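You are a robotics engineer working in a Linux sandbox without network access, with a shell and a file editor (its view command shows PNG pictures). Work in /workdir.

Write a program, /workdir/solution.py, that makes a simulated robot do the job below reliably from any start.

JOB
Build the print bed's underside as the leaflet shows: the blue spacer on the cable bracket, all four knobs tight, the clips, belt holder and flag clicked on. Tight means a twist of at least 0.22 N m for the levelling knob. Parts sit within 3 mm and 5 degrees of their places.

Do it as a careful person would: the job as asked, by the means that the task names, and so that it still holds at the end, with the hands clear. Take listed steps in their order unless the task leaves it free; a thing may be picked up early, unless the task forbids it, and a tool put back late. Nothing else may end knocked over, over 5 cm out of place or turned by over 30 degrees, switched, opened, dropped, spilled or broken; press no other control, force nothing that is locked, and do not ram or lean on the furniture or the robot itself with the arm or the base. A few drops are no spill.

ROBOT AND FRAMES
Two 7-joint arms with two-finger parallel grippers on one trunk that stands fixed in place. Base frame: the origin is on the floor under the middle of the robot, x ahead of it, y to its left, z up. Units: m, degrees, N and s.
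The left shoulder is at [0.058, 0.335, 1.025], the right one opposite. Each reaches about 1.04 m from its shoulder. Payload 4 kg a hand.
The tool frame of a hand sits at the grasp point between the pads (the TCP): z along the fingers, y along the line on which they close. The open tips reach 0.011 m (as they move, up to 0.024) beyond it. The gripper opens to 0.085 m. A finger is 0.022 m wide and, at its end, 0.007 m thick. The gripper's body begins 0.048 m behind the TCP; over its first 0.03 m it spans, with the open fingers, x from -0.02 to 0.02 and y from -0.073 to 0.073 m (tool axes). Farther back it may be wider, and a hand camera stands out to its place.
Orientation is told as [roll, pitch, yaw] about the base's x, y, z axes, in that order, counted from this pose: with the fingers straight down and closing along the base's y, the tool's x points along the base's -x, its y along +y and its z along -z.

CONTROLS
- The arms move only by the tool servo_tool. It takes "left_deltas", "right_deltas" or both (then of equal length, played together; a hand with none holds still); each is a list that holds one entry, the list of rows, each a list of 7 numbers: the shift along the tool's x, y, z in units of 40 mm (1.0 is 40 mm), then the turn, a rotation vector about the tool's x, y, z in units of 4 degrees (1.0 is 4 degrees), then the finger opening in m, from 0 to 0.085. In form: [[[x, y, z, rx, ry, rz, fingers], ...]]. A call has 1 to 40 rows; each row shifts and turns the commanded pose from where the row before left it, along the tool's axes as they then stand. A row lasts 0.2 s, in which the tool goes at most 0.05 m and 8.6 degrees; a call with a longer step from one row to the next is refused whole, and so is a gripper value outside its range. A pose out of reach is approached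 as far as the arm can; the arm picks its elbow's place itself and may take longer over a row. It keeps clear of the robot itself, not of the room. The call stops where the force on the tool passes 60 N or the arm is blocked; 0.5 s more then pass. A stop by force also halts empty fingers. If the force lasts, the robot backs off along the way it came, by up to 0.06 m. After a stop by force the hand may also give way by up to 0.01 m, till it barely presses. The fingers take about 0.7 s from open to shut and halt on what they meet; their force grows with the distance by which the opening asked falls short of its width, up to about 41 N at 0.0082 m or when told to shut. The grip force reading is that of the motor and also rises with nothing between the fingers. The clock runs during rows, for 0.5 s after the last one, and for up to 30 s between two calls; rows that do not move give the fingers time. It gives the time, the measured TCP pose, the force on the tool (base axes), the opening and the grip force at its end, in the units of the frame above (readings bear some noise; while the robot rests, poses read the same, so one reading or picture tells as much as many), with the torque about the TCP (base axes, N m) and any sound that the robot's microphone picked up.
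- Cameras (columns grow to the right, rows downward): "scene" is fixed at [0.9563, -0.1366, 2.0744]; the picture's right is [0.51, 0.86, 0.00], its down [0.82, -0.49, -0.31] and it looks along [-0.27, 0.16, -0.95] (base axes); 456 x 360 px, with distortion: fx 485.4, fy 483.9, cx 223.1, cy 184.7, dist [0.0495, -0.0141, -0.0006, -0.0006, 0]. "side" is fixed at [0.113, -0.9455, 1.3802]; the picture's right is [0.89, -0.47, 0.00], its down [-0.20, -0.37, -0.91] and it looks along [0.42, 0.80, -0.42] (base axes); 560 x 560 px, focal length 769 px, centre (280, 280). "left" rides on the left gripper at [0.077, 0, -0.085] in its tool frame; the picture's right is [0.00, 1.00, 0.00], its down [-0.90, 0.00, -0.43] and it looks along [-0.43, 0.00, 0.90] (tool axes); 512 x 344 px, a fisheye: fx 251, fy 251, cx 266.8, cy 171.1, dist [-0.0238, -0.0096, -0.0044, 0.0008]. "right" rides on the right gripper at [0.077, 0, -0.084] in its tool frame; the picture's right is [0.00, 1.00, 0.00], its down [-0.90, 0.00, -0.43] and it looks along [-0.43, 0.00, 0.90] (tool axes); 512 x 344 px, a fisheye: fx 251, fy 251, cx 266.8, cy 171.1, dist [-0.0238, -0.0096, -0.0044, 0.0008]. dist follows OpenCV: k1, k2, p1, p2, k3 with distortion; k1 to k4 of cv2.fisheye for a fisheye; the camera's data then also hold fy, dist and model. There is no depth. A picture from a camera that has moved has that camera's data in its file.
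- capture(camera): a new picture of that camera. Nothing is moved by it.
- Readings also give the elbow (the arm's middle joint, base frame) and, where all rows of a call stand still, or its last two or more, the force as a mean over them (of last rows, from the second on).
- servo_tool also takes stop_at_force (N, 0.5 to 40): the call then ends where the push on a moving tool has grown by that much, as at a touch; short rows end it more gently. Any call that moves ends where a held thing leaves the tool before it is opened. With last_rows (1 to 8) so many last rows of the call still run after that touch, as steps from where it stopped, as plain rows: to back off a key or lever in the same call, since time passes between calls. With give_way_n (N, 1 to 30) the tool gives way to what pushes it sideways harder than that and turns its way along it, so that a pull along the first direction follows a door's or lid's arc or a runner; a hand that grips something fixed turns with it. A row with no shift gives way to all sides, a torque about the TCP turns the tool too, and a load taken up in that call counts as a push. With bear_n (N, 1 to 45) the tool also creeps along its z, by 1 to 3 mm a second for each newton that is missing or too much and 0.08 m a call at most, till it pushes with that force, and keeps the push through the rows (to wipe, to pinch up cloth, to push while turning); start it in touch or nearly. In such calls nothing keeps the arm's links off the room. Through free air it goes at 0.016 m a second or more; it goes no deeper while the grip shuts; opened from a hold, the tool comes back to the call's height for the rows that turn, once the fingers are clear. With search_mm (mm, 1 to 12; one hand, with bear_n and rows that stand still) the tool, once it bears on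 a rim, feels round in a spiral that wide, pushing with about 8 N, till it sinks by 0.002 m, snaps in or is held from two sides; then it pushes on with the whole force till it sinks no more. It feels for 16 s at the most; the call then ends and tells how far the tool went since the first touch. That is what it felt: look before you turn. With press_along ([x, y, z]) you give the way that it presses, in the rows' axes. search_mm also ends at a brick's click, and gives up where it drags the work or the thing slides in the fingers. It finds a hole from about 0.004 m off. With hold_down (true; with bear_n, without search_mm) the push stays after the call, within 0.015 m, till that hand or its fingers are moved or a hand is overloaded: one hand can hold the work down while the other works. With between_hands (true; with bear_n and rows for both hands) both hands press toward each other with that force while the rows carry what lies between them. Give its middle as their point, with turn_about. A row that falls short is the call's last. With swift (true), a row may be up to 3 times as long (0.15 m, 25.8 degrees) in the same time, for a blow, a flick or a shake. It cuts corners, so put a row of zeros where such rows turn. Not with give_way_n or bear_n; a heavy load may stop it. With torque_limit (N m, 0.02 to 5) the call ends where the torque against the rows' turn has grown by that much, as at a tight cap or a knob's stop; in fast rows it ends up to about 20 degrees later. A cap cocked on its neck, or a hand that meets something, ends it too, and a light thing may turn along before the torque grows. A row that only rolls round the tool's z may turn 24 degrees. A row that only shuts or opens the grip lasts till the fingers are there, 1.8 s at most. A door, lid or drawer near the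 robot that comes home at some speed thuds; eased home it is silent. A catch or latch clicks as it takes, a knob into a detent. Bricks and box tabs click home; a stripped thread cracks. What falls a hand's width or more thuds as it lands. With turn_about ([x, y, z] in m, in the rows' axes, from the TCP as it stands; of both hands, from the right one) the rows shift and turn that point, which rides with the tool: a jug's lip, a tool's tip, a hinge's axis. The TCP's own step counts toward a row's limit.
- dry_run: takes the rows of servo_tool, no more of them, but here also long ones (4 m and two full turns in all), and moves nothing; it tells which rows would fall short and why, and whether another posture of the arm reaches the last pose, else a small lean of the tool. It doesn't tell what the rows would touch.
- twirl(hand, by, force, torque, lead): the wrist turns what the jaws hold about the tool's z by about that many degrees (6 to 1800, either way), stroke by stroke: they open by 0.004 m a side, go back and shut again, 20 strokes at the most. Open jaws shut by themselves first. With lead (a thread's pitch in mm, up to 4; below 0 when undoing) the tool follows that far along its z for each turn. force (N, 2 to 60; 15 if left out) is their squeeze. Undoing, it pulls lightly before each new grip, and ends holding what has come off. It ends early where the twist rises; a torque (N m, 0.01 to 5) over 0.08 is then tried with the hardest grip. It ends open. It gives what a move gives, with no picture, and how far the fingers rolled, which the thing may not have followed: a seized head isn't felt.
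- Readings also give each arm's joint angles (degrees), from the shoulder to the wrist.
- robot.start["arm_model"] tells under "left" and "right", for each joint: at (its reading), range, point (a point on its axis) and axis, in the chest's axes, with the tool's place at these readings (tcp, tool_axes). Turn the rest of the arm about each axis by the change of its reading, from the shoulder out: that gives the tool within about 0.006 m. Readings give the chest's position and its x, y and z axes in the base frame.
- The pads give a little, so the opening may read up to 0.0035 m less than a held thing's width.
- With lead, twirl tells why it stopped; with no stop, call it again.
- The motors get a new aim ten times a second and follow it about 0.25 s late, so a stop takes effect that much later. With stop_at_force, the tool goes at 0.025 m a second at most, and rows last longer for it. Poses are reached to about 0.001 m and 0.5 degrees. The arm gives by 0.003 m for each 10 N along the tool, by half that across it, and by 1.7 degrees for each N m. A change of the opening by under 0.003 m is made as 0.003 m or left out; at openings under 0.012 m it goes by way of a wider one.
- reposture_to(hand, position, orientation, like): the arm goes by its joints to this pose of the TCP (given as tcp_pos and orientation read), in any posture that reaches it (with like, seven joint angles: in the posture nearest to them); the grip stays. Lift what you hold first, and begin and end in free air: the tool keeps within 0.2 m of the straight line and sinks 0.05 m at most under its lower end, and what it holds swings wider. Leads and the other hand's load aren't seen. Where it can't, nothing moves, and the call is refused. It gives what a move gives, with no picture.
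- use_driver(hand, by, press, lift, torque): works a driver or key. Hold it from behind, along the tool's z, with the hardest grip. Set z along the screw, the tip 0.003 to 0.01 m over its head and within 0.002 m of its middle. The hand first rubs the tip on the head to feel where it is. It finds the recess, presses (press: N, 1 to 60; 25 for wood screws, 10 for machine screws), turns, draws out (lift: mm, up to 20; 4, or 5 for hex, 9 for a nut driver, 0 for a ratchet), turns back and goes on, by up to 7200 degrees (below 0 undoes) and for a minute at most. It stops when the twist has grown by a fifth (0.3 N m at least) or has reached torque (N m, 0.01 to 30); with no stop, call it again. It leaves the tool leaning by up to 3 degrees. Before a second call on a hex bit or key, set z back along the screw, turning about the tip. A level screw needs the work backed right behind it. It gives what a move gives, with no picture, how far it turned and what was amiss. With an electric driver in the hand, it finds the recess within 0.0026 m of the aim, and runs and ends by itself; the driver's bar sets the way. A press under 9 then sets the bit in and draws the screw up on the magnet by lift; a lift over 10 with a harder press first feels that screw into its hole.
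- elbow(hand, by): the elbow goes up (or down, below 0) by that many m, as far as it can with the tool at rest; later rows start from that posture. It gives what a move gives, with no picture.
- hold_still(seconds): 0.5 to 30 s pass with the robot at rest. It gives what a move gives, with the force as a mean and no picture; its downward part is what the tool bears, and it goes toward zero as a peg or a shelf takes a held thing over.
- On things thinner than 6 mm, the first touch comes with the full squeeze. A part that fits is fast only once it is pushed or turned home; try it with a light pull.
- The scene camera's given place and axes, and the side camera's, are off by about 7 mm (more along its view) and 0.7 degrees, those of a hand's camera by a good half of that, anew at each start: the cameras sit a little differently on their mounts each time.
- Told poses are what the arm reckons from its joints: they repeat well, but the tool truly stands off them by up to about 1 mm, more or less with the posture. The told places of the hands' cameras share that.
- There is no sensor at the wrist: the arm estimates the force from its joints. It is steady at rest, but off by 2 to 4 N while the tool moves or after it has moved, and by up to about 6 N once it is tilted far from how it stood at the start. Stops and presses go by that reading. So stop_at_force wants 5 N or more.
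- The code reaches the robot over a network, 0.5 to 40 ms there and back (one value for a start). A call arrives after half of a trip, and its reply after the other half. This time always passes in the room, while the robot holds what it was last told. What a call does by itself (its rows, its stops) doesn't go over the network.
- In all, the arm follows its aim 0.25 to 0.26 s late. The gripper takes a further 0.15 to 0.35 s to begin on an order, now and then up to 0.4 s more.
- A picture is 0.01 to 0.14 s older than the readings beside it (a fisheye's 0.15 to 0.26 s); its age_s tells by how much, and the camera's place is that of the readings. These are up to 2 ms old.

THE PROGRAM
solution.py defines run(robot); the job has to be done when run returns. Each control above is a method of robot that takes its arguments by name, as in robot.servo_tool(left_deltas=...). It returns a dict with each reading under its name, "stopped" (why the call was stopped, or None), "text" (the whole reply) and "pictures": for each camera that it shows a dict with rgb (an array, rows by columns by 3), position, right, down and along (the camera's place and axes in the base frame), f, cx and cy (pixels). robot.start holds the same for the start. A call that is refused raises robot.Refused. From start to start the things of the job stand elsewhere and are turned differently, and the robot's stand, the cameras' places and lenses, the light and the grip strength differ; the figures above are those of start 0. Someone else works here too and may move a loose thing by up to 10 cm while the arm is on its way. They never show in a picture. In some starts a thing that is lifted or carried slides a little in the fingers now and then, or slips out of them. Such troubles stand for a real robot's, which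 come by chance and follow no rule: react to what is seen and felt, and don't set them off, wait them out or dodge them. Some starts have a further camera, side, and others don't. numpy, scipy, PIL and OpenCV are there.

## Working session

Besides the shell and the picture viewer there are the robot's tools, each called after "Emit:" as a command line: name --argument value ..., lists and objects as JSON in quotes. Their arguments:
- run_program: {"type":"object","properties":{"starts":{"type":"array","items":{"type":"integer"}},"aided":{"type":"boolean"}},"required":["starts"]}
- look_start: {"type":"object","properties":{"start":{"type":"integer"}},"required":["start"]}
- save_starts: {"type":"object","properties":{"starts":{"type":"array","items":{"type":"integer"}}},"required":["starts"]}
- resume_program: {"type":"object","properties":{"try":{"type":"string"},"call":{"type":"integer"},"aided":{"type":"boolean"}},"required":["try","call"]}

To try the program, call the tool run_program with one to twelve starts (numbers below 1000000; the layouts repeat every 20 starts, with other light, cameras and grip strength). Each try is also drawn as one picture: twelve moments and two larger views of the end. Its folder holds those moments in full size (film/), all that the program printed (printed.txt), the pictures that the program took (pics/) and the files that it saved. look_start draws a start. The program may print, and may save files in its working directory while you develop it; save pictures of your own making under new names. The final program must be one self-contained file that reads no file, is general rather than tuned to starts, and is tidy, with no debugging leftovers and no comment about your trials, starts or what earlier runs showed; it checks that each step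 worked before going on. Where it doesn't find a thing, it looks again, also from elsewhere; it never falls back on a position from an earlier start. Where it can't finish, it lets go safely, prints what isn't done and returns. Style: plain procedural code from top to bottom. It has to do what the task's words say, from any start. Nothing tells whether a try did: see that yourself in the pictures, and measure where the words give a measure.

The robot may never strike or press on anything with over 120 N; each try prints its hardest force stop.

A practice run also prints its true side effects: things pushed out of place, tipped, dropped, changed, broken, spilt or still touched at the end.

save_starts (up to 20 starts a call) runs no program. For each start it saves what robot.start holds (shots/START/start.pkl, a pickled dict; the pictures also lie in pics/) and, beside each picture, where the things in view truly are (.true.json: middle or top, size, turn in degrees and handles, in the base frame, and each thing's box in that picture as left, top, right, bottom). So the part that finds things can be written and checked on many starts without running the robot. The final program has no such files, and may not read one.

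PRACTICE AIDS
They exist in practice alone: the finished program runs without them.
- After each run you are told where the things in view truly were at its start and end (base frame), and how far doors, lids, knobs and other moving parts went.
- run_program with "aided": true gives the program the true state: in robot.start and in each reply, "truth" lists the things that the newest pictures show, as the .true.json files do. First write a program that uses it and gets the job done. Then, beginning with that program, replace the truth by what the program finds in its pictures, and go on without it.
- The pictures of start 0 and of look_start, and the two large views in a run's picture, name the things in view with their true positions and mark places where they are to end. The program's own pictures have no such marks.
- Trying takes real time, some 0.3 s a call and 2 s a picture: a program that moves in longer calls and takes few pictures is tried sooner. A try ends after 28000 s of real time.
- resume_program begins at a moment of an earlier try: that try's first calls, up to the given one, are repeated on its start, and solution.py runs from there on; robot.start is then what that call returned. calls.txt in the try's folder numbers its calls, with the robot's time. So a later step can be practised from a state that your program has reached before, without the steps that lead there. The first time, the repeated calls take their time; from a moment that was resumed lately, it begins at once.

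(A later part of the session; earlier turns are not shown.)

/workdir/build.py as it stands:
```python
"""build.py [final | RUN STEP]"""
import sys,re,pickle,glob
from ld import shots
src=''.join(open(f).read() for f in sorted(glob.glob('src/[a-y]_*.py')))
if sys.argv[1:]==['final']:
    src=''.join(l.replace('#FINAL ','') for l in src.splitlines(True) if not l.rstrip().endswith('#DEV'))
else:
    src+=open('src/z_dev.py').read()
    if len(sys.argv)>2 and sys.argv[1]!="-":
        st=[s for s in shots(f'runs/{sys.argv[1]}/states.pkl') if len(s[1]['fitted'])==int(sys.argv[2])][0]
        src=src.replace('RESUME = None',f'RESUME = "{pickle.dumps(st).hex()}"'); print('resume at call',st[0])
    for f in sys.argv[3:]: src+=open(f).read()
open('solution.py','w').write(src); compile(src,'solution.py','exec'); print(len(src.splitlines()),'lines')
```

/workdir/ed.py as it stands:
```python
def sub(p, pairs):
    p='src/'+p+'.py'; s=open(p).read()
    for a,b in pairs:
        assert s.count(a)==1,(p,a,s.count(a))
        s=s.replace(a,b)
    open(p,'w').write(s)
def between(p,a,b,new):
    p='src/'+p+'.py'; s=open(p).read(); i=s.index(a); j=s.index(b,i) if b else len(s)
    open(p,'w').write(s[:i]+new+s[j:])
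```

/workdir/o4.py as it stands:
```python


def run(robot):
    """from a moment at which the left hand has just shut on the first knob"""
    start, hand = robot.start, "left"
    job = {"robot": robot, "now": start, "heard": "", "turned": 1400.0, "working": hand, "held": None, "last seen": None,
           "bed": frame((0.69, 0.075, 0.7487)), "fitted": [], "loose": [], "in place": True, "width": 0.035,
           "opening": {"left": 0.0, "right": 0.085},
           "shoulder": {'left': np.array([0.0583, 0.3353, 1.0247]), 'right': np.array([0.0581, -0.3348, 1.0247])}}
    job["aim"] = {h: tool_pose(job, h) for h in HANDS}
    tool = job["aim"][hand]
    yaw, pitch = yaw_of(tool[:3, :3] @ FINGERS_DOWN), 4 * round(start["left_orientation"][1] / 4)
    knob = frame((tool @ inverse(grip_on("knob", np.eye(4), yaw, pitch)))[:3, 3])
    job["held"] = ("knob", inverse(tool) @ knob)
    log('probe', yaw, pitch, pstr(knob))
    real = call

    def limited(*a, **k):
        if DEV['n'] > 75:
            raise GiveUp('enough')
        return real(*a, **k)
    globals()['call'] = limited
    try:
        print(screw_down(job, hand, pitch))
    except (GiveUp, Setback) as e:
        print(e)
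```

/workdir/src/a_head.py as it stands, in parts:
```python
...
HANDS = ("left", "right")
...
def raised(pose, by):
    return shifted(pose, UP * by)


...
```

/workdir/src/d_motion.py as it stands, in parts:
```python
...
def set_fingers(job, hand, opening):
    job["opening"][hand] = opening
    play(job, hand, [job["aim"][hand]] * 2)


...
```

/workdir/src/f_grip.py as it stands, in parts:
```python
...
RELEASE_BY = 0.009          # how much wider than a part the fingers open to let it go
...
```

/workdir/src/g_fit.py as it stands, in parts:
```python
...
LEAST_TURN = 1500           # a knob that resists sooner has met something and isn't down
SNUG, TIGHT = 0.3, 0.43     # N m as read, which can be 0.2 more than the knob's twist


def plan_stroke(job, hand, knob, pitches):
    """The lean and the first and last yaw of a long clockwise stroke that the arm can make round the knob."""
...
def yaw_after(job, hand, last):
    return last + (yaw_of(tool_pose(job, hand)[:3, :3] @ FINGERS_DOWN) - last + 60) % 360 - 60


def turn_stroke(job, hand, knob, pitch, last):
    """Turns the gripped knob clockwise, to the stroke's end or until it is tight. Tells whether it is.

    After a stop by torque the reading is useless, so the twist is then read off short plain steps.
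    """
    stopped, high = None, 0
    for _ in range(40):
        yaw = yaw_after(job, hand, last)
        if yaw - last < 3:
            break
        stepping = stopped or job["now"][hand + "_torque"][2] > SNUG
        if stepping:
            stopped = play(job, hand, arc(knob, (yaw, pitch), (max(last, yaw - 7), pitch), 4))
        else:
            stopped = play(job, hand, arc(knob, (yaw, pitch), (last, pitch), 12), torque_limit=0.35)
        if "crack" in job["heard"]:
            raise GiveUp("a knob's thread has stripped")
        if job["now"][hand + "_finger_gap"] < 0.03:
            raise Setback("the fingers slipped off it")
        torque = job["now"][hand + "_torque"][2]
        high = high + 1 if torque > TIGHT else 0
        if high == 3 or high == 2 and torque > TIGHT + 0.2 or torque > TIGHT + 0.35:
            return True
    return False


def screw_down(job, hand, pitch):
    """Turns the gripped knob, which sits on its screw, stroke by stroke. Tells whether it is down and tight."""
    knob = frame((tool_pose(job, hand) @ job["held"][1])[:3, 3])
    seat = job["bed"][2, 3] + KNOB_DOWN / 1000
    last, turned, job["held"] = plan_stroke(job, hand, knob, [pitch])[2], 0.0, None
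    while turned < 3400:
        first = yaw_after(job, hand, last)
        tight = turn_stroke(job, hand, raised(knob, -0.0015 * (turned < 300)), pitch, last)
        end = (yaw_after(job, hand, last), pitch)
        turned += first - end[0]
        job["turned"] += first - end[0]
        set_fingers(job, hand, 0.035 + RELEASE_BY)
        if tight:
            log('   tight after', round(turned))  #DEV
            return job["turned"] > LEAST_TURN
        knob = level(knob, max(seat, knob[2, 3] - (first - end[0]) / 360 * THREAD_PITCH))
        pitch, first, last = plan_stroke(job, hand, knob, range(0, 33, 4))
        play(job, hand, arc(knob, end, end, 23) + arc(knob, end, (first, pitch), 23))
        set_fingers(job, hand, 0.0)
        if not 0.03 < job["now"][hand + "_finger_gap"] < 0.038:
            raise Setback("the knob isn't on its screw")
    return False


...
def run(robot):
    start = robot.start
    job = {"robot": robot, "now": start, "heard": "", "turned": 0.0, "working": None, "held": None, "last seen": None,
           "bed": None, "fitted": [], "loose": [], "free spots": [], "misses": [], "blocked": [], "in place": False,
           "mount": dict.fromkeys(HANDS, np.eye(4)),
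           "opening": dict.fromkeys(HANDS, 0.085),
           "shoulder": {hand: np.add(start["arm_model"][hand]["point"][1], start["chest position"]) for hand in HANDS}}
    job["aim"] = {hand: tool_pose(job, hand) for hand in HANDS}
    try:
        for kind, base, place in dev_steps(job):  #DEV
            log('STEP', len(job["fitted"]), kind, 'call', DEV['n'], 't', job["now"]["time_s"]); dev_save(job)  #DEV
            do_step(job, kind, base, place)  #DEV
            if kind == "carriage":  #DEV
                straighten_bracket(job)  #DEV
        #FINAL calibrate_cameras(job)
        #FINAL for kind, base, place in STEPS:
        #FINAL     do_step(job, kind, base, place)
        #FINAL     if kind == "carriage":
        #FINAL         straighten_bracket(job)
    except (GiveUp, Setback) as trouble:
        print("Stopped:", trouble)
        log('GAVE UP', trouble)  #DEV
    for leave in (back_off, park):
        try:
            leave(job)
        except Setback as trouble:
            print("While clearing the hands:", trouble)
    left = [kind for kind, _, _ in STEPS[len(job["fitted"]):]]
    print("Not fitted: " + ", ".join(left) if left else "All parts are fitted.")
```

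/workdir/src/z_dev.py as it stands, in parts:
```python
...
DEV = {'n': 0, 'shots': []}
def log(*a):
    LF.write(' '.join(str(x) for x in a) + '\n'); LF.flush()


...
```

```bash
cd /workdir && cat src/d_motion.py && cat src/z_dev.py && cat t44.py t45.py; ls; ls tries 2>/dev/null | tail -30
```

```text
# ---------------------------------------------------------------- moving the arms

SIDE = {"left": 1, "right": -1}
WRIST_TO_TCP = 0.3095
ARM_REACH = 0.726
CROSSING = 0.545            # how far a wrist may go from its shoulder toward the other arm
TWIST_RANGE = (18, 295)     # of a hand's camera, away from pointing at its shoulder, within the last joint's range
CAMERA_PLACE, CAMERA_VIEW = np.array([0.077, 0, -0.085]), np.array([-0.43, 0, 0.903])


def call(job, control, **arguments):
    try:
        reply = getattr(job["robot"], control)(**arguments)
    except job["robot"].Refused as refusal:
        raise Setback(f"the robot refused: {refusal}")
    job["now"] = {**job["now"], **reply}
    job["heard"] += str(reply.get("heard", ""))
    dev_call(job, control, arguments, reply)  #DEV
    return reply


def tool_pose(job, hand):
    return frame(job["now"][hand + "_tcp_pos"], turn(*job["now"][hand + "_orientation"]) @ FINGERS_DOWN)


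def hand_axes(yaw, pitch=0.0, roll=0.0):
    return turn(roll, pitch, yaw) @ FINGERS_DOWN


def wrist_offset(job, hand, pose):
    return apply(pose, -WRIST_TO_TCP * UP) - job["shoulder"][hand]


def stretch(job, hand, pose):
    return length(wrist_offset(job, hand, pose))


def heading_to(job, hand, pose):
    return heading_of(wrist_offset(job, hand, pose))


def twist(job, hand, pose):
    return SIDE[hand] * (yaw_of(pose[:3, :3] @ FINGERS_DOWN) - heading_to(job, hand, pose)) % 360


def reachable(job, hand, pose):
    offset = wrist_offset(job, hand, pose)
    return (length(offset) <= ARM_REACH and -SIDE[hand] * offset[1] <= CROSSING
            and TWIST_RANGE[0] <= twist(job, hand, pose) <= TWIST_RANGE[1])


def leaned(job, hand, pose, pivot, limit=ARM_REACH):
    """The pose, leaned about the pivot toward the shoulder as far as the arm's reach needs it."""
    axis = np.cross(pivot - job["shoulder"][hand], UP)
    for angle in np.arange(0, 45, 0.5):
        leaning = frame(pivot, spin(axis / length(axis) * angle)) @ frame(-pivot) @ pose
        if stretch(job, hand, leaning) <= limit:
            break
    return leaning


def way_between(job, hand, start, goal, step):
    """Poses on a straight line to the goal. The hand turns the way round that its last joint allows."""
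    rough = 160 - job["now"][hand + "_joint angles"][6]
    twists = [rough + wrap(twist(job, hand, start) - rough), twist(job, hand, goal)]
    yaws = [heading_to(job, hand, pose) + SIDE[hand] * t for pose, t in zip((start, goal), twists)]
    if length(spin_of(start[:3, :3].T @ goal[:3, :3])) < 15:
        yaws[1] = yaws[0] + wrap(yaws[1] - yaws[0])
    leans = [spin_of(pose[:3, :3] @ hand_axes(yaw).T) for pose, yaw in zip((start, goal), yaws)]
    swing = np.hypot(yaws[1] - yaws[0], length(leans[1] - leans[0]))
    count = int(np.ceil(max(length(goal[:3, 3] - start[:3, 3]) / step, swing / 7.8, 1)))
    limit = max(ARM_REACH, stretch(job, hand, start), stretch(job, hand, goal)) + 0.001
    poses = []
    for share in np.arange(1, count + 1) / count:
        place = start[:3, 3] + share * (goal[:3, 3] - start[:3, 3])
        axes = spin(leans[0] + share * (leans[1] - leans[0])) @ hand_axes(yaws[0] + share * (yaws[1] - yaws[0]))
        poses.append(leaned(job, hand, frame(place, axes), place, limit))
    return poses


def rows_through(poses, start, opening):
    rows = []
    for last, pose in zip([start, *poses], poses):
        change = inverse(last) @ pose
        shift, turning = change[:3, 3], spin_of(change[:3, :3])
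        only_rolls = length(shift) < 1e-6 and length(turning[:2]) < 1e-3
        count = int(max(length(shift) / 0.049, length(turning) / (23.9 if only_rolls else 8.5))) + 1
        for k in range(count):
            row = np.r_[spin(turning * k / count).T @ shift / 0.04, turning / 4] / count
            rows.append([*row.round(5).tolist(), opening])
    return rows


def play(job, hand, poses, **options):
    """Runs the hand through these poses. Returns why it was stopped, or None.

    The rows go on from the commanded pose, which isn't told. job["aim"] keeps track of it.
    """
    rows, aim = rows_through(poses, job["aim"][hand], job["opening"][hand]), poses[-1]
    for first in range(0, len(rows), 40):
        reply = call(job, "servo_tool", **{hand + "_deltas": [rows[first:first + 40]]}, **options)
        if reply["stopped"]:
            break
    reached = tool_pose(job, hand)
    miss = inverse(aim) @ reached
    shift, turning = miss[:3, 3], spin_of(miss[:3, :3])
    lost_track = reply["stopped"] or "bear_n" in options or length(shift) > 0.003 or length(turning) > 2.5
    job["aim"][hand] = reached if lost_track else aim @ frame(shift * 0.3, spin(turning * 0.3))
    if job["held"] and job["now"][hand + "_finger_gap"] < job["width"] - 0.0046:
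        raise Setback("it slipped out of the fingers")
    return reply["stopped"]


def move(job, hand, goal, step=0.035, rest=0, **options):
    return play(job, hand, way_between(job, hand, job["aim"][hand], goal, step) + [goal] * rest, **options)


def set_fingers(job, hand, opening):
    job["opening"][hand] = opening
    play(job, hand, [job["aim"][hand]] * 2)


def travel(job, hand, goal, height, rest=0):
    """Goes up until the TCP is at this height, across and down to the goal."""
    pace = 0.026 if job["held"] else 0.04
    for _ in range(3):
        poses = [job["aim"][hand]]
        if length((goal - poses[0])[:2, 3]) > 0.004 or length(spin_of(goal[:3, :3].T @ poses[0][:3, :3])) > 6:
            rise, fall = height - poses[0][2, 3], height - goal[2, 3]
            if rise > 0:
                top = raised(poses[0], rise)
                poses += way_between(job, hand, poses[0], leaned(job, hand, top, top[:3, 3]), 0.015)
                poses.append(poses[-1])
            if fall > 0:
                top = raised(goal, fall)
                poses += way_between(job, hand, poses[-1], leaned(job, hand, top, top[:3, 3]), pace)
                poses.append(poses[-1])
            step = 0.012 if fall > 0 else pace
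        else:
            step = 0.012
        stopped = play(job, hand, poses[1:] + way_between(job, hand, poses[-1], goal, step) + [goal] * rest)
        if not stopped and length((tool_pose(job, hand) - goal)[:3, 3]) < 0.003:
            return
        if stopped and "left the tool" not in stopped:
            break
    raise Setback("the hand didn't get where it was to go")


def push(job, hand, force, **options):
    """Presses down with this force. The push leans toward the shoulder, since the loaded arm gives outward."""
    aim = job["aim"][hand]
    inward = (job["shoulder"][hand] - aim[:3, 3]) * [1, 1, 0]
    way = inward / length(inward) * (0 if options else 0.27) - UP
    along = aim[:3, :3].T @ way / length(way)
    return play(job, hand, [aim] * (3 if options else 6), bear_n=force, press_along=along.tolist(), **options)


def ease_off(job, hand):
    """Takes the push back, which the loaded arm would otherwise turn into a lunge."""
    for _ in range(3):
        push(job, hand, 3)
        if job["now"][hand + "_contact_force"][2] < 8:
            break


def view_pose(job, hand, target, distance, yaw, pitch=0.0):
    """The pose from which the hand's camera looks at the target."""
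    axes = hand_axes(yaw, pitch)
    return leaned(job, hand, frame(target - axes @ (CAMERA_VIEW * distance + CAMERA_PLACE), axes), target, 0.72)


def lookout_pose(job, hand):
    """Drawn back from the table, with all of it in the camera's view."""
    return frame(job["shoulder"][hand] + [0.42, -0.06 * SIDE[hand], 0.0], hand_axes(15 * SIDE[hand], -15))


def park_pose(job, hand):
    """Out of the other arm's way."""
    return frame(job["shoulder"][hand] + [0.37, 0.11 * SIDE[hand], 0.0], hand_axes(55 * SIDE[hand], -5))


import pickle
LF = open('log.txt', 'w')
DEV = {'n': 0, 'shots': []}


def log(*a):
    LF.write(' '.join(str(x) for x in a) + '\n'); LF.flush()


def mm(v):
    return np.round(np.array(v) * 1000, 1).tolist()


def pstr(P):
    return f"{mm(P[:3,3])} rpy {np.round(Rotation.from_matrix(P[:3,:3]).as_euler('xyz',degrees=True),1).tolist()}"


def dev_call(job, control, a, r):
    DEV['n'] += 1
    if control in ('capture',):
        return
    hs = [h for h in HANDS if h + '_deltas' in a or a.get('hand') == h] or ['left']
    S = job['now']
    extra = {k: v for k, v in r.items() if k not in ('text', 'pictures', 'truth', 'stopped', 'time_s', 'chest position', 'chest axes', 'stops so far') and not k.startswith(('left_', 'right_', 'stopped')) and 'allow a turn' not in k}
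    opts = {k: v for k, v in a.items() if not k.endswith('_deltas') and k not in ('hand', 'press_along')}
    for h in hs:
        log(f"  [{DEV['n']}] t{S['time_s']} {h[0]}", '' if control == 'servo_tool' else control, len(a[h + '_deltas'][0]) if h + '_deltas' in a else '', opts or '', mm(S[h + '_tcp_pos']), S[h + '_orientation'], 'F', S[h + '_contact_force'], 'Tz', S[h + '_torque'][2], 'g', round(S[h + '_finger_gap'] * 1000, 1), S[h + '_finger_force'], 'q7', round(S[h + '_joint angles'][6]), 'STOP ' + r['stopped'][:90] if r['stopped'] else '', extra or '')


def dev_shot(shot, job=None):
    shot['n'] = DEV['n']
    log('   shot', DEV['n'], shot['hand'])
    d = {k: v for k, v in shot.items() if k not in ('tone', 'hsv', 'clear', 'rgb')}
    d['png'] = cv2.imencode('.png', shot['rgb'])[1].tobytes()
    if job:
        d['job'] = {k: job.get(k) for k in ('held', 'bed', 'fitted', 'loose', 'mount', 'shoulder')}
    with open('shots.pkl', 'ab') as f:
        pickle.dump(d, f)


def dev_truth(job, *names):
    if 'truth' in job['robot'].start:
        r = call(job, 'capture', camera='scene')
        log('    truth', [(t['name'], t['centre'], t['yaw'], t['tilt']) for t in r.get('truth', []) if any(n.split()[-1] in t['name'] for n in names)])


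def dev_save(job):
    with open('states.pkl', 'ab') as f:
        pickle.dump((DEV['n'], {k: v for k, v in job.items() if k not in ('robot', 'now')}), f)


RESUME = None


def dev_order(job):
    pass


def dev_steps(job):
    if RESUME:
        n, state = pickle.loads(bytes.fromhex(RESUME))
        job.update(state); DEV['n'] = n
    else:
        calibrate_cameras(job)
    dev_order(job)
    return STEPS[len(job['fitted']):]
import re,glob,numpy as np
# per knob: free-running Tz (end of plain strokes), Tz with open fingers, and the step readings at the end
for f in sorted(glob.glob('runs/030*/log.txt')):
    t=open(f).read()
    for part in t.split('STEP ')[1:]:
        if ' knob ' not in part[:12]: continue
        L=[(l, float(re.search(r'Tz (\S+)',l)[1]), float(re.search(r' g (\S+)',l)[1])) for l in part.split('tight after')[0].splitlines() if l.startswith('  [')]
        free=[z for l,z,g in L if 'torque_limit' in l and 'STOP' not in l]
        i=max(k for k,(l,z,g) in enumerate(L) if 'torque_limit' in l)
        opn=[z for l,z,g in L if 42<g<46]
        print(f[14:17],part[:1],L[i][0].split()[2],'free %.2f+-%.2f'%(np.mean(free),np.std(free)),'open %.2f'%np.mean(opn),'S' if 'STOP' in L[i][0] else '-',[z for l,z,g in L[i:]])
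import re,glob,numpy as np
# stops by torque that were not the final one, and how the open-finger reading depends on the end of the stroke
n=0;fs=[];d=[];sd=[]
for f in sorted(glob.glob('runs/030*/log.txt')+glob.glob('runs/020*/log.txt')):
    for part in open(f).read().split('STEP ')[1:]:
        if ' knob ' not in part[:12] or 'tight after' not in part: continue
        L=[(l, float(re.search(r'Tz (\S+)',l)[1]), float(re.search(r' g (\S+)',l)[1])) for l in part.split('tight after')[0].splitlines() if l.startswith('  [')]
        T=[k for k,(l,z,g) in enumerate(L) if 'torque_limit' in l]; n+=len(T)
        b=np.median([z for l,z,g in L[T[0]:] if 42<g<46])
        for k in T[:-1]:
            if 'STOP' in L[k][0]:
                j=k+1
                while L[j][2]<40: j+=1
                fs.append((f[5:8]+f[14:17],T.index(k),len(T),[round(z-b,2) for l,z,g in L[k+1:j]][:9]))
        e=[L[k+1][1] for k in T[:-1] if L[k+1][2]>42]; s=[L[k+2][1] for k in T[:-1] if L[k+2][2]>42]
        d.append(np.mean(e)-np.mean(s)); sd.append(np.std(e+s))
print(n,'strokes',len(fs),'early stops; end-start',np.round([np.mean(d),np.std(d)],2),'sd',np.round([np.mean(sd),np.max(sd)],2))
for x in fs[:25]: print(x)
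ba.json
ba.py
base0.py
base1.py
build.py
ds.py
e2.py
e3.py
e4.py
e5.py
e6.py
e7.py
ed.py
ev.sh
evd.py
exp1.py
fb.py
fit0.py
geo.py
kin.py
ld.py
lg.sh
lint.py
mk.sh
o1.py
o2.py
o3.py
o4.py
pics
runs
sh.sh
sheet.py
shots
shw.py
solution.py
src
start0
t1.py
t2.py
t20.py
t21.py
t22.py
t23.py
t24.py
t25.py
t26.py
t27.py
t28.py
t29.py
t3.py
t30.py
t31.py
t32.py
t33.py
t34.py
t35.py
t36.py
t37.py
t38.py
t39.py
t4.py
t40.py
t41.py
t42.py
t43.py
t44.py
t45.py
t5.py
t6.py
t7.py
t8.py
t9.py
tb.py
tmp
v.py
x1.py
xb.py
y1.py
y2.py
y3.py
```

```bash
cd /workdir && ls runs | tail -40; python t44.py; python t45.py; cat runs/033*/log.txt | cut -c1-220
```

```text
024_start3
025_start12
026_start15
027_start15
028_start24
028_start25
028_start26
028_start27
028_start28
028_start29
028_start30
028_start31
028_start32
028_start33
029_start31
030_start100
030_start101
030_start102
030_start103
030_start104
030_start105
030_start106
030_start107
030_start108
030_start109
030_start110
030_start111
031_start112
031_start113
031_start114
031_start115
031_start116
031_start117
031_start118
031_start119
031_start120
031_start121
031_start122
031_start123
033_start116
100 6 l free 0.06+-0.06 open 0.02 S [-0.23, 0.65, 0.46, 0.74, 0.03]
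100 7 l free 0.11+-0.08 open 0.06 S [0.0, 0.76, 0.72, 0.09]
100 8 r free 0.03+-0.06 open 0.06 S [-0.24, 0.59, 0.5, 0.59, -0.02]
100 9 r free 0.11+-0.18 open 0.04 S [-0.08, 0.6, 0.76, 0.06]
101 6 l free -0.06+-0.08 open -0.05 S [-0.61, 0.64, 0.57, 0.57, -0.04]
101 7 l free -0.05+-0.06 open -0.07 S [-0.21, 0.71, 0.59, 0.47, 0.05]
101 8 r free -0.04+-0.09 open -0.04 S [-0.2, 0.72, 0.69, -0.17]
101 9 r free 0.04+-0.16 open -0.06 S [-0.43, 0.49, 0.81, 0.17]
102 6 l free 0.08+-0.08 open 0.03 S [-0.15, 0.48, 0.32, 0.58, 0.51, 0.79, 0.09]
102 7 l free 0.14+-0.09 open 0.00 S [-0.51, 0.77, 0.83, 0.01]
102 8 r free -0.00+-0.08 open -0.05 S [-0.24, 0.46, 0.66, -0.03]
102 9 r free -0.01+-0.05 open -0.02 S [-0.12, 0.4, 0.58, 0.48, 0.56, -0.01]
103 6 l free -0.01+-0.09 open -0.04 S [-0.26, 0.54, 0.69, -0.01]
103 7 l free 0.02+-0.08 open 0.01 S [-0.33, 0.75, 0.5, 0.64, -0.11]
103 8 r free -0.07+-0.05 open -0.08 S [-0.52, 0.37, 0.7, 0.64, -0.04]
103 9 r free -0.05+-0.13 open -0.08 S [-0.36, 0.36, 0.41, 0.81, -0.05]
104 6 l free -0.07+-0.08 open -0.09 S [-0.62, 0.63, 0.72, -0.11]
104 7 l free -0.13+-0.11 open -0.09 S [-0.23, 0.69, 0.48, 0.63, -0.28]
104 8 r free -0.04+-0.13 open -0.05 S [-0.21, 0.43, 0.64, 0.75, 0.07]
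104 9 r free -0.07+-0.06 open -0.08 S [-0.19, 0.72, 0.5, 0.53, -0.14]
105 6 l free -0.02+-0.08 open -0.02 S [-0.25, 0.55, 0.52, 0.5, -0.07]
105 7 l free 0.01+-0.13 open -0.00 S [-0.28, 0.95, 0.04]
105 8 l free 0.04+-0.06 open 0.02 S [-0.38, 0.48, 0.49, 0.67, -0.01]
105 9 r free -0.02+-0.09 open -0.05 S [-0.52, 0.52, 0.65, -0.24]
106 6 l free -0.01+-0.07 open -0.06 S [-0.45, 0.64, 0.71, 0.01]
106 7 l free 0.02+-0.10 open -0.06 S [0.01, 0.42, 0.58, 0.79, -0.02]
106 8 r free 0.05+-0.08 open 0.09 S [-0.33, 0.39, 0.32, 0.43, 0.89, 0.22]
106 9 r free 0.10+-0.10 open 0.12 S [-0.2, 0.41, 0.39, 0.88, 0.16]
107 6 l free 0.04+-0.08 open 0.10 S [-0.37, 0.56, 0.64, 0.02]
107 7 l free -0.10+-0.07 open 0.05 S [-0.22, 0.51, 0.5, 0.49, -0.04]
107 8 r free -0.19+-0.09 open -0.17 S [-0.64, 0.47, 0.52, 0.65, -0.18]
107 9 r free -0.18+-0.08 open -0.19 S [-0.44, 0.93, -0.12]
108 6 l free 0.06+-0.10 open -0.01 S [-0.32, 0.54, 0.58, 0.52, -0.07]
108 7 l free 0.05+-0.12 open -0.00 S [-0.39, 0.58, 0.62, 0.79, -0.12]
108 8 l free 0.06+-0.08 open 0.02 S [-0.3, 0.51, 0.61, 0.95, 0.0]
108 9 r free 0.04+-0.15 open -0.00 S [-0.68, 0.82, 0.08]
109 6 l free 0.01+-0.11 open 0.00 S [-0.02, 0.53, 0.59, 0.41, 0.57, 0.71, 0.15]
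109 7 l free 0.04+-0.12 open 0.04 S [0.2, 0.49, 0.66, 0.0]
109 8 l free -0.00+-0.06 open -0.01 S [-0.71, 0.64, 0.77, 0.03]
109 9 r free -0.00+-0.07 open -0.07 S [-0.2, 0.49, 0.69, -0.03]
110 6 l free -0.03+-0.10 open -0.11 S [-0.32, 0.54, 0.65, -0.12]
110 7 l free 0.03+-0.06 open -0.07 S [-0.15, 0.65, 0.46, 0.49, 0.01]
110 8 r free 0.07+-0.10 open 0.06 S [-0.14, 0.53, 0.49, 0.33, 0.71, 0.63, 0.89, -0.04]
110 9 r free 0.16+-0.12 open 0.10 S [-0.18, 0.48, 0.48, 0.37, 0.79, 0.02]
111 6 l free 0.19+-0.05 open 0.14 S [-0.34, 0.52, 0.69, 0.12]
111 7 l free 0.26+-0.06 open 0.17 S [0.13, 0.38, 0.47, 0.69, 0.28]
111 8 r free -0.07+-0.08 open -0.07 S [-0.36, 0.86, -0.06]
111 9 r free -0.03+-0.10 open -0.12 S [-0.38, 0.5, 0.57, 0.53, -0.17]
1633 strokes 167 early stops; end-start [0.   0.08] sd [0.08 0.19]
('02010/', 14, 17, [np.float64(0.22), np.float64(-0.06), np.float64(0.6), np.float64(0.69)])
('02010/', 15, 17, [np.float64(0.6), np.float64(0.69)])
('02010/', 2, 22, [np.float64(-0.04), np.float64(-0.09)])
('02010/', 20, 22, [np.float64(0.44), np.float64(-0.11), np.float64(0.58), np.float64(0.79), np.float64(0.81)])
('02010/', 15, 17, [np.float64(0.26), np.float64(-0.69), np.float64(0.66), np.float64(0.9)])
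('02010/', 9, 12, [np.float64(0.33), np.float64(0.23)])
('02011/', 0, 18, [np.float64(0.06), np.float64(0.13)])
('02011/', 2, 18, [np.float64(0.15), np.float64(0.13)])
('02011/', 16, 18, [np.float64(0.22)])
('02011/', 20, 23, [])
('02011/', 21, 23, [np.float64(0.41), np.float64(0.13), np.float64(-0.2), np.float64(0.77)])
('02011/', 5, 17, [np.float64(-0.05), np.float64(0.15)])
('02011/', 7, 17, [])
('02011/', 15, 17, [np.float64(-0.04)])
('02012/', 9, 12, [np.float64(0.28), np.float64(-0.36), np.float64(0.61)])
('02012/', 10, 12, [np.float64(0.61)])
('02013/', 0, 17, [np.float64(0.1), np.float64(0.05)])
('02013/', 11, 17, [])
('02013/', 8, 26, [np.float64(0.05), np.float64(0.1)])
('02013/', 19, 26, [np.float64(0.07), np.float64(-0.01)])
('02013/', 22, 26, [np.float64(0.18), np.float64(0.28)])
('02013/', 24, 26, [np.float64(0.47), np.float64(0.47), np.float64(0.34), np.float64(0.15), np.float64(-0.25), np.float64(0.51), np.float64(0.79)])
('02015/', 13, 18, [])
('02015/', 15, 18, [np.float64(0.37), np.float64(0.09), np.float64(-0.29), np.float64(0.38), np.float64(0.47), np.float64(0.42), np.float64(0.36), np.float64(-0.29), np.float64(0.7)])
('02015/', 16, 18, [np.float64(0.38), np.float64(0.47), np.float64(0.42), np.float64(0.36), np.float64(-0.29), np.float64(0.7), np.float64(0.86)])
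probe -122.6929196184689 8 [764.0, 149.6, 776.4] rpy [0.0, 0.0, 0.0]
  [1] t358.5 l  18 {'torque_limit': 0.35} [764.1, 153.1, 803.3] [0.0, 8.2, 89.0] F [0.0, -2.5, 2.4] Tz -0.21 g 34.7 36.7 q7 74  
  [2] t359.8 l  2  [764.3, 154.2, 802.0] [0.0, 8.2, 89.0] F [-0.8, 1.5, 0.1] Tz -0.3 g 44.6 0.0 q7 74  
  [3] t364.4 l  20  [762.2, 147.8, 803.2] [0.2, 8.1, -118.8] F [-1.3, 0.7, 0.7] Tz -0.12 g 44.6 0.1 q7 -82  
  [4] t365.9 l  2  [762.7, 147.5, 803.6] [0.3, 8.1, -118.8] F [0.0, 0.2, 0.5] Tz -0.15 g 35.6 36.5 q7 -82  
  [5] t370.2 l  19 {'torque_limit': 0.35} [763.8, 152.5, 803.5] [-0.1, 7.9, 89.1] F [2.5, 0.9, 1.4] Tz -0.35 g 35.6 36.6 q7 73  
  [6] t372.0 l  2  [763.9, 152.5, 803.5] [-0.1, 7.9, 89.1] F [-0.9, 1.9, -1.4] Tz -0.33 g 44.6 0.0 q7 73  
  [7] t376.5 l  20  [761.6, 147.1, 801.5] [-0.2, 7.8, -118.6] F [-0.8, 0.9, -0.8] Tz -0.3 g 44.6 0.1 q7 -82  
  [8] t377.8 l  2  [762.6, 147.6, 802.5] [0.0, 7.9, -118.4] F [2.7, -0.1, -0.7] Tz -0.33 g 36.0 37.3 q7 -82  
  [9] t384.1 l  19 {'torque_limit': 0.35} [763.5, 152.7, 802.2] [0.0, 8.1, 89.4] F [3.5, -0.1, 0.0] Tz -0.23 g 36.0 36.9 q7 73  
  [10] t385.8 l  2  [763.5, 152.8, 802.2] [0.0, 8.1, 89.3] F [-1.0, 0.9, -0.3] Tz -0.26 g 44.9 0.1 q7 73  
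  [11] t390.3 l  20  [761.5, 147.8, 802.8] [-0.5, 8.3, -118.6] F [-1.6, 1.9, -0.8] Tz -0.38 g 44.9 0.1 q7 -81  
  [12] t391.8 l  2  [762.0, 147.6, 802.0] [0.0, 8.1, -119.0] F [2.4, -0.3, 0.2] Tz -0.23 g 35.6 36.7 q7 -81  
  [13] t396.9 l  19 {'torque_limit': 0.35} [763.4, 153.0, 802.0] [0.1, 8.0, 89.1] F [-1.3, 1.4, -0.3] Tz -0.19 g 35.6 36.3 q7 74  
  [14] t398.9 l  2  [763.4, 152.9, 802.5] [0.1, 8.0, 89.1] F [-0.4, -0.4, 0.5] Tz -0.13 g 44.6 0.1 q7 74  
  [15] t403.6 l  20  [761.6, 147.2, 803.4] [0.2, 8.0, -118.6] F [-1.5, 1.3, 0.6] Tz -0.43 g 44.6 0.0 q7 -81  
  [16] t405.1 l  2  [761.6, 147.0, 802.2] [0.2, 8.0, -118.6] F [-1.0, 0.2, 0.4] Tz -0.33 g 34.3 36.7 q7 -81  
  [17] t410.6 l  19 {'torque_limit': 0.35} [763.5, 153.3, 802.1] [0.1, 8.0, 89.1] F [0.2, 0.8, 0.9] Tz -0.17 g 34.3 36.3 q7 74  
  [18] t411.9 l  2  [762.6, 152.5, 802.3] [0.1, 8.0, 89.1] F [-0.1, 0.1, -1.3] Tz -0.35 g 44.6 0.0 q7 74  
  [19] t416.6 l  20  [761.9, 147.6, 802.3] [-0.2, 7.9, -118.8] F [-0.1, 0.3, 0.5] Tz -0.42 g 44.6 0.2 q7 -81  
  [20] t417.9 l  2  [761.7, 147.4, 802.1] [-0.2, 7.9, -118.9] F [-0.2, -0.1, 0.2] Tz -0.43 g 35.3 36.2 q7 -81  
  [21] t419.2 l  19 {'torque_limit': 0.35} [760.9, 148.1, 802.0] [-0.2, 8.1, -137.4] F [-1.3, 1.3, 0.4] Tz -0.32 g 35.3 36.1 q7 -64 STOP stopped in row 3 (left hand): the torque grew by the amount asked; the commanded po
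  [22] t419.9 l  1  [762.0, 146.9, 802.0] [-0.2, 8.1, -144.1] F [2.1, 1.6, 0.0] Tz 0.03 g 35.3 36.4 q7 -58  
  [23] t422.1 l  16 {'torque_limit': 0.35} [760.5, 150.5, 802.0] [0.0, 8.2, 166.1] F [-0.9, 1.2, 0.2] Tz -0.56 g 34.0 34.7 q7 -9 STOP stopped in row 7 (left hand): the torque grew by the amount asked; the commanded pose 
  [24] t422.8 l  1  [761.9, 149.5, 802.0] [0.0, 8.2, 161.0] F [0.7, -1.1, -0.8] Tz 0.19 g 34.0 34.2 q7 -4  
  [25] t423.8 l  9 {'torque_limit': 0.35} [761.6, 150.5, 801.7] [0.0, 8.1, 153.1] F [-1.6, 1.3, 0.2] Tz -0.75 g 34.0 34.0 q7 5 STOP stopped in row 3 (left hand): the torque grew by the amount asked; the commanded pose is
  [26] t424.5 l  1  [762.3, 150.3, 801.7] [0.0, 8.3, 148.3] F [0.1, -1.8, -0.8] Tz 0.39 g 34.3 34.5 q7 10  
  [27] t425.2 l  1  [762.4, 150.7, 801.7] [0.1, 8.2, 143.1] F [2.9, -1.8, -0.3] Tz 0.55 g 34.3 34.2 q7 15  
  [28] t425.9 l  1  [762.2, 150.8, 802.0] [0.1, 8.2, 137.3] F [0.6, -2.0, -0.9] Tz 0.49 g 34.3 34.7 q7 21  
  [29] t426.6 l  1  [762.5, 151.1, 802.1] [0.1, 8.0, 131.1] F [2.5, -2.6, -0.3] Tz 0.48 g 34.7 34.3 q7 28  
  [30] t428.3 l  2  [762.3, 151.3, 802.0] [0.1, 8.0, 131.0] F [0.1, 0.6, 0.0] Tz -0.31 g 44.6 0.0 q7 28  
   tight after 867
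```

```bash
cd /workdir && cat > tmp/e.py <<'EOF'
from ed import *
sub('g_fit', [
('''SNUG, TIGHT = 0.3, 0.43     # N m as read, which can be 0.2 more than the knob's twist
''',
'''SNUG = 0.22                 # N m, from which the knob is turned in short steps
TIGHT = {1: 0.8, 2: 0.58, 3: 0.46, 8: 0.33}     # N m, as a mean of so many readings, which scatter by about 0.1
'''),
('''def turn_stroke(job, hand, knob, pitch, last):
    """Turns the gripped knob clockwise, to the stroke's end or until it is tight. Tells whether it is.

    After a stop by torque the reading is useless, so the twist is then read off short plain steps.
    """
    stopped, high = None, 0
    for _ in range(40):
        yaw = yaw_after(job, hand, last)
        if yaw - last < 3:
            break
        stepping = stopped or job["now"][hand + "_torque"][2] > SNUG
        if stepping:
''',
'''def tare(job, hand):
    """Notes the torque that is read while the hand twists nothing."""
    job["tares"][hand] = job["tares"][hand][-23:] + [job["now"][hand + "_torque"][2]]


def turn_stroke(job, hand, knob, pitch, last, felt):
    """Turns the gripped knob clockwise, to the stroke's end or until it is tight. Tells whether it is.

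    The list felt holds the twists since the last stop by torque. At such a stop the reading is useless,
    so the twist is then read off short plain steps.
    """
    for _ in range(40):
        yaw = yaw_after(job, hand, last)
        if yaw - last < 3:
            break
        if len(felt) < 2 or max(felt[-2:]) > SNUG:
'''),
('''        torque = job["now"][hand + "_torque"][2]
        high = high + 1 if torque > TIGHT else 0
        if high == 3 or high == 2 and torque > TIGHT + 0.2 or torque > TIGHT + 0.35:
            return True
''',
'''        if stopped:
            felt.clear()
        else:
            felt.append(job["now"][hand + "_torque"][2] - np.median(job["tares"][hand]))
        if any(len(felt) >= count and np.mean(felt[-count:]) > least for count, least in TIGHT.items()):
            log('   felt', np.round(felt[-8:], 2).tolist(), 'tare', round(np.median(job["tares"][hand]), 2))  #DEV
            return True
'''),
('''    last, turned, job["held"] = plan_stroke(job, hand, knob, [pitch])[2], 0.0, None
    while turned < 3400:
        first = yaw_after(job, hand, last)
        tight = turn_stroke(job, hand, raised(knob, -0.0015 * (turned < 300)), pitch, last)
''',
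'''    last, turned, felt, job["held"] = plan_stroke(job, hand, knob, [pitch])[2], 0.0, [0.0, 0.0], None
    while turned < 3400:
        tare(job, hand)
        first = yaw_after(job, hand, last)
        tight = turn_stroke(job, hand, raised(knob, -0.0015 * (turned < 300)), pitch, last, felt)
'''),
('''        set_fingers(job, hand, 0.035 + RELEASE_BY)
        if tight:
''',
'''        set_fingers(job, hand, 0.035 + RELEASE_BY)
        tare(job, hand)
        if tight:
'''),
('''           "mount": dict.fromkeys(HANDS, np.eye(4)),
''',
'''           "mount": dict.fromkeys(HANDS, np.eye(4)), "tares": {hand: [] for hand in HANDS},
'''),
])
EOF
PYTHONPATH=. python tmp/e.py && sed -i 's/"width": 0.035,/"width": 0.035, "tares": {"left": [], "right": []},/' o4.py && python build.py - - o4.py && echo ok
```

```text
1963 lines
ok
```

Emit:
resume_program --try "031_start116" --call 174

```text
start 116: the program ran to its end; ended at 429 s after 31 calls; force stops 0; side effects: none; picture: runs/034_start116/film.png
truly, at the start (base frame, m): cable bracket middle [0.827, 0.209, 0.758], turned -180.0 degrees; short bed spacer middle [0.777, 0.225, 0.756], turned -90.0 degrees; long bed spacer middle [0.73, 0.225, 0.758], turned -90.0 degrees; long bed spacer middle [0.683, 0.225, 0.758], turned -90.0 degrees; long bed spacer middle [0.636, 0.225, 0.758], turned -90.0 degrees; bed carriage middle [0.715, 0.363, 0.767], turned -90.0 degrees; linear bearing middle [0.769, -0.213, 0.76], turned -90.0 degrees; linear bearing middle [0.769, -0.273, 0.76], turned -90.0 degrees; linear bearing middle [0.701, -0.273, 0.76], turned -90.0 degrees; levelling knob middle [0.771, -0.073, 0.757], turned -90.0 degrees; levelling knob middle [0.771, -0.143, 0.757], turned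 -90.0 degrees; levelling knob middle [0.701, -0.073, 0.757], turned -90.0 degrees; levelling knob middle [0.701, -0.143, 0.757], turned -90.0 degrees; bearing clip middle [0.637, -0.202, 0.762], turned -90.0 degrees; bearing clip middle [0.637, -0.272, 0.762], turned -90.0 degrees; bearing clip middle [0.701, -0.212, 0.762], turned -90.0 degrees
truly, at the end (base frame, m): cable bracket middle [0.782, 0.149, 0.758], turned -91.0 degrees; short bed spacer middle [0.765, 0.149, 0.764], turned -95.0 degrees; long bed spacer middle [0.615, 0.15, 0.762], turned -94.0 degrees; long bed spacer middle [0.764, -0.001, 0.762], turned -107.0 degrees; long bed spacer middle [0.614, 0.0, 0.762], turned -101.0 degrees; bed carriage middle [0.69, 0.074, 0.777], turned -90.0 degrees; linear bearing middle [0.769, -0.213, 0.76], turned -90.0 degrees; linear bearing middle [0.769, -0.273, 0.76], turned -90.0 degrees; linear bearing middle [0.701, -0.273, 0.76], turned -90.0 degrees; levelling knob middle [0.771, -0.073, 0.757], turned -90.0 degrees; levelling knob middle [0.771, -0.143, 0.757], turned -90.0 degrees; levelling knob middle [0.765, 0.149, 0.783], turned -94.0 degrees; levelling knob middle [0.701, -0.143, 0.757], turned -90.0 degrees; bearing clip middle [0.637, -0.203, 0.762], turned -90.0 degrees; bearing clip middle [0.637, -0.273, 0.762], turned -90.0 degrees; bearing clip middle [0.701, -0.212, 0.762], turned -90.0 degrees
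True
```

```bash
cd /workdir && tail -16 runs/034_start116/log.txt | cut -c1-200
python build.py && cp -r src tmp/src_035
```

```text
  [18] t411.8 l  2  [762.9, 152.2, 802.1] [0.3, 7.9, 89.5] F [-0.3, -0.2, -0.9] Tz -0.19 g 44.6 0.0 q7 74  
  [19] t416.5 l  20  [761.8, 147.4, 802.2] [-0.1, 8.0, -118.8] F [0.2, 0.8, 1.4] Tz -0.29 g 44.6 0.1 q7 -81  
  [20] t418.3 l  2  [762.0, 147.3, 802.6] [-0.1, 7.9, -118.8] F [0.2, 0.5, 1.3] Tz -0.32 g 35.3 36.7 q7 -81  
  [21] t420.2 l  19 {'torque_limit': 0.35} [760.9, 148.2, 802.8] [-0.1, 8.0, -144.4] F [0.0, 1.0, -1.6] Tz -0.4 g 35.3 36.1 q7 -58 STOP stopped in row 4 (left hand): the torque grew by the amount aske
  [22] t420.9 l  1  [761.9, 148.0, 802.8] [0.0, 8.1, -150.8] F [-1.4, 1.3, 1.1] Tz -0.19 g 34.7 36.0 q7 -52  
  [23] t421.6 l  1  [761.0, 147.9, 802.7] [-0.1, 8.2, -157.1] F [0.2, 0.7, 1.3] Tz -0.31 g 34.3 34.8 q7 -46  
  [24] t422.6 l  14 {'torque_limit': 0.35} [760.5, 148.6, 802.8] [-0.1, 8.2, -164.7] F [-2.3, 1.7, 1.8] Tz -0.52 g 34.3 34.2 q7 -39 STOP stopped in row 3 (left hand): the torque grew by the amount ask
  [25] t423.3 l  1  [761.3, 147.8, 802.5] [-0.1, 8.3, -170.8] F [-1.0, 0.1, 2.5] Tz -0.01 g 34.3 34.0 q7 -33  
  [26] t424.0 l  1  [761.5, 148.2, 802.5] [0.0, 7.9, -177.1] F [-2.0, -0.8, 3.6] Tz 0.15 g 34.3 33.9 q7 -26  
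  [27] t424.7 l  1  [761.2, 148.5, 802.8] [0.0, 8.0, 176.6] F [0.7, -1.6, 1.2] Tz 0.14 g 34.3 33.9 q7 -20  
  [28] t425.4 l  1  [761.2, 148.9, 802.8] [0.0, 8.2, 170.2] F [1.9, -2.8, 0.4] Tz 0.46 g 34.3 33.7 q7 -14  
  [29] t426.1 l  1  [761.5, 149.7, 802.6] [0.1, 8.0, 163.5] F [0.1, -2.7, 1.0] Tz 0.05 g 34.0 33.5 q7 -6  
  [30] t426.8 l  1  [761.5, 150.1, 802.6] [0.2, 8.3, 157.0] F [1.5, -2.6, 1.2] Tz 0.34 g 34.3 33.8 q7 0  
   felt [0.18, 0.34, 0.33, 0.65, 0.24, 0.53] tare -0.19
  [31] t428.9 l  2  [761.4, 150.5, 802.6] [0.2, 8.3, 157.1] F [0.5, 1.5, -0.4] Tz -0.34 g 44.6 0.1 q7 0  
   tight after 840
1937 lines
```

```bash
cd /workdir && grep " g 4[45]" runs/034_start116/log.txt | sed 's/.*Tz \([^ ]*\) .*q7 \(.*\)/\1 \2/' | tr '\n' ';'; echo; grep " g 4[45]" runs/033_start116/log.txt | sed 's/.*Tz \([^ ]*\) .*q7 \(.*\)/\1 \2/' | tr '\n' ';'
```

```text
-0.18 74  ;-0.26 -82  ;-0.13 73  ;-0.39 -82  ;-0.19 74  ;-0.06 -82  ;-0.21 74  ;-0.17 -81  ;-0.19 74  ;-0.29 -81  ;-0.34 0  ;
-0.3 74  ;-0.12 -82  ;-0.33 73  ;-0.3 -82  ;-0.26 73  ;-0.38 -81  ;-0.13 74  ;-0.43 -81  ;-0.35 74  ;-0.42 -81  ;-0.31 28  ;
```

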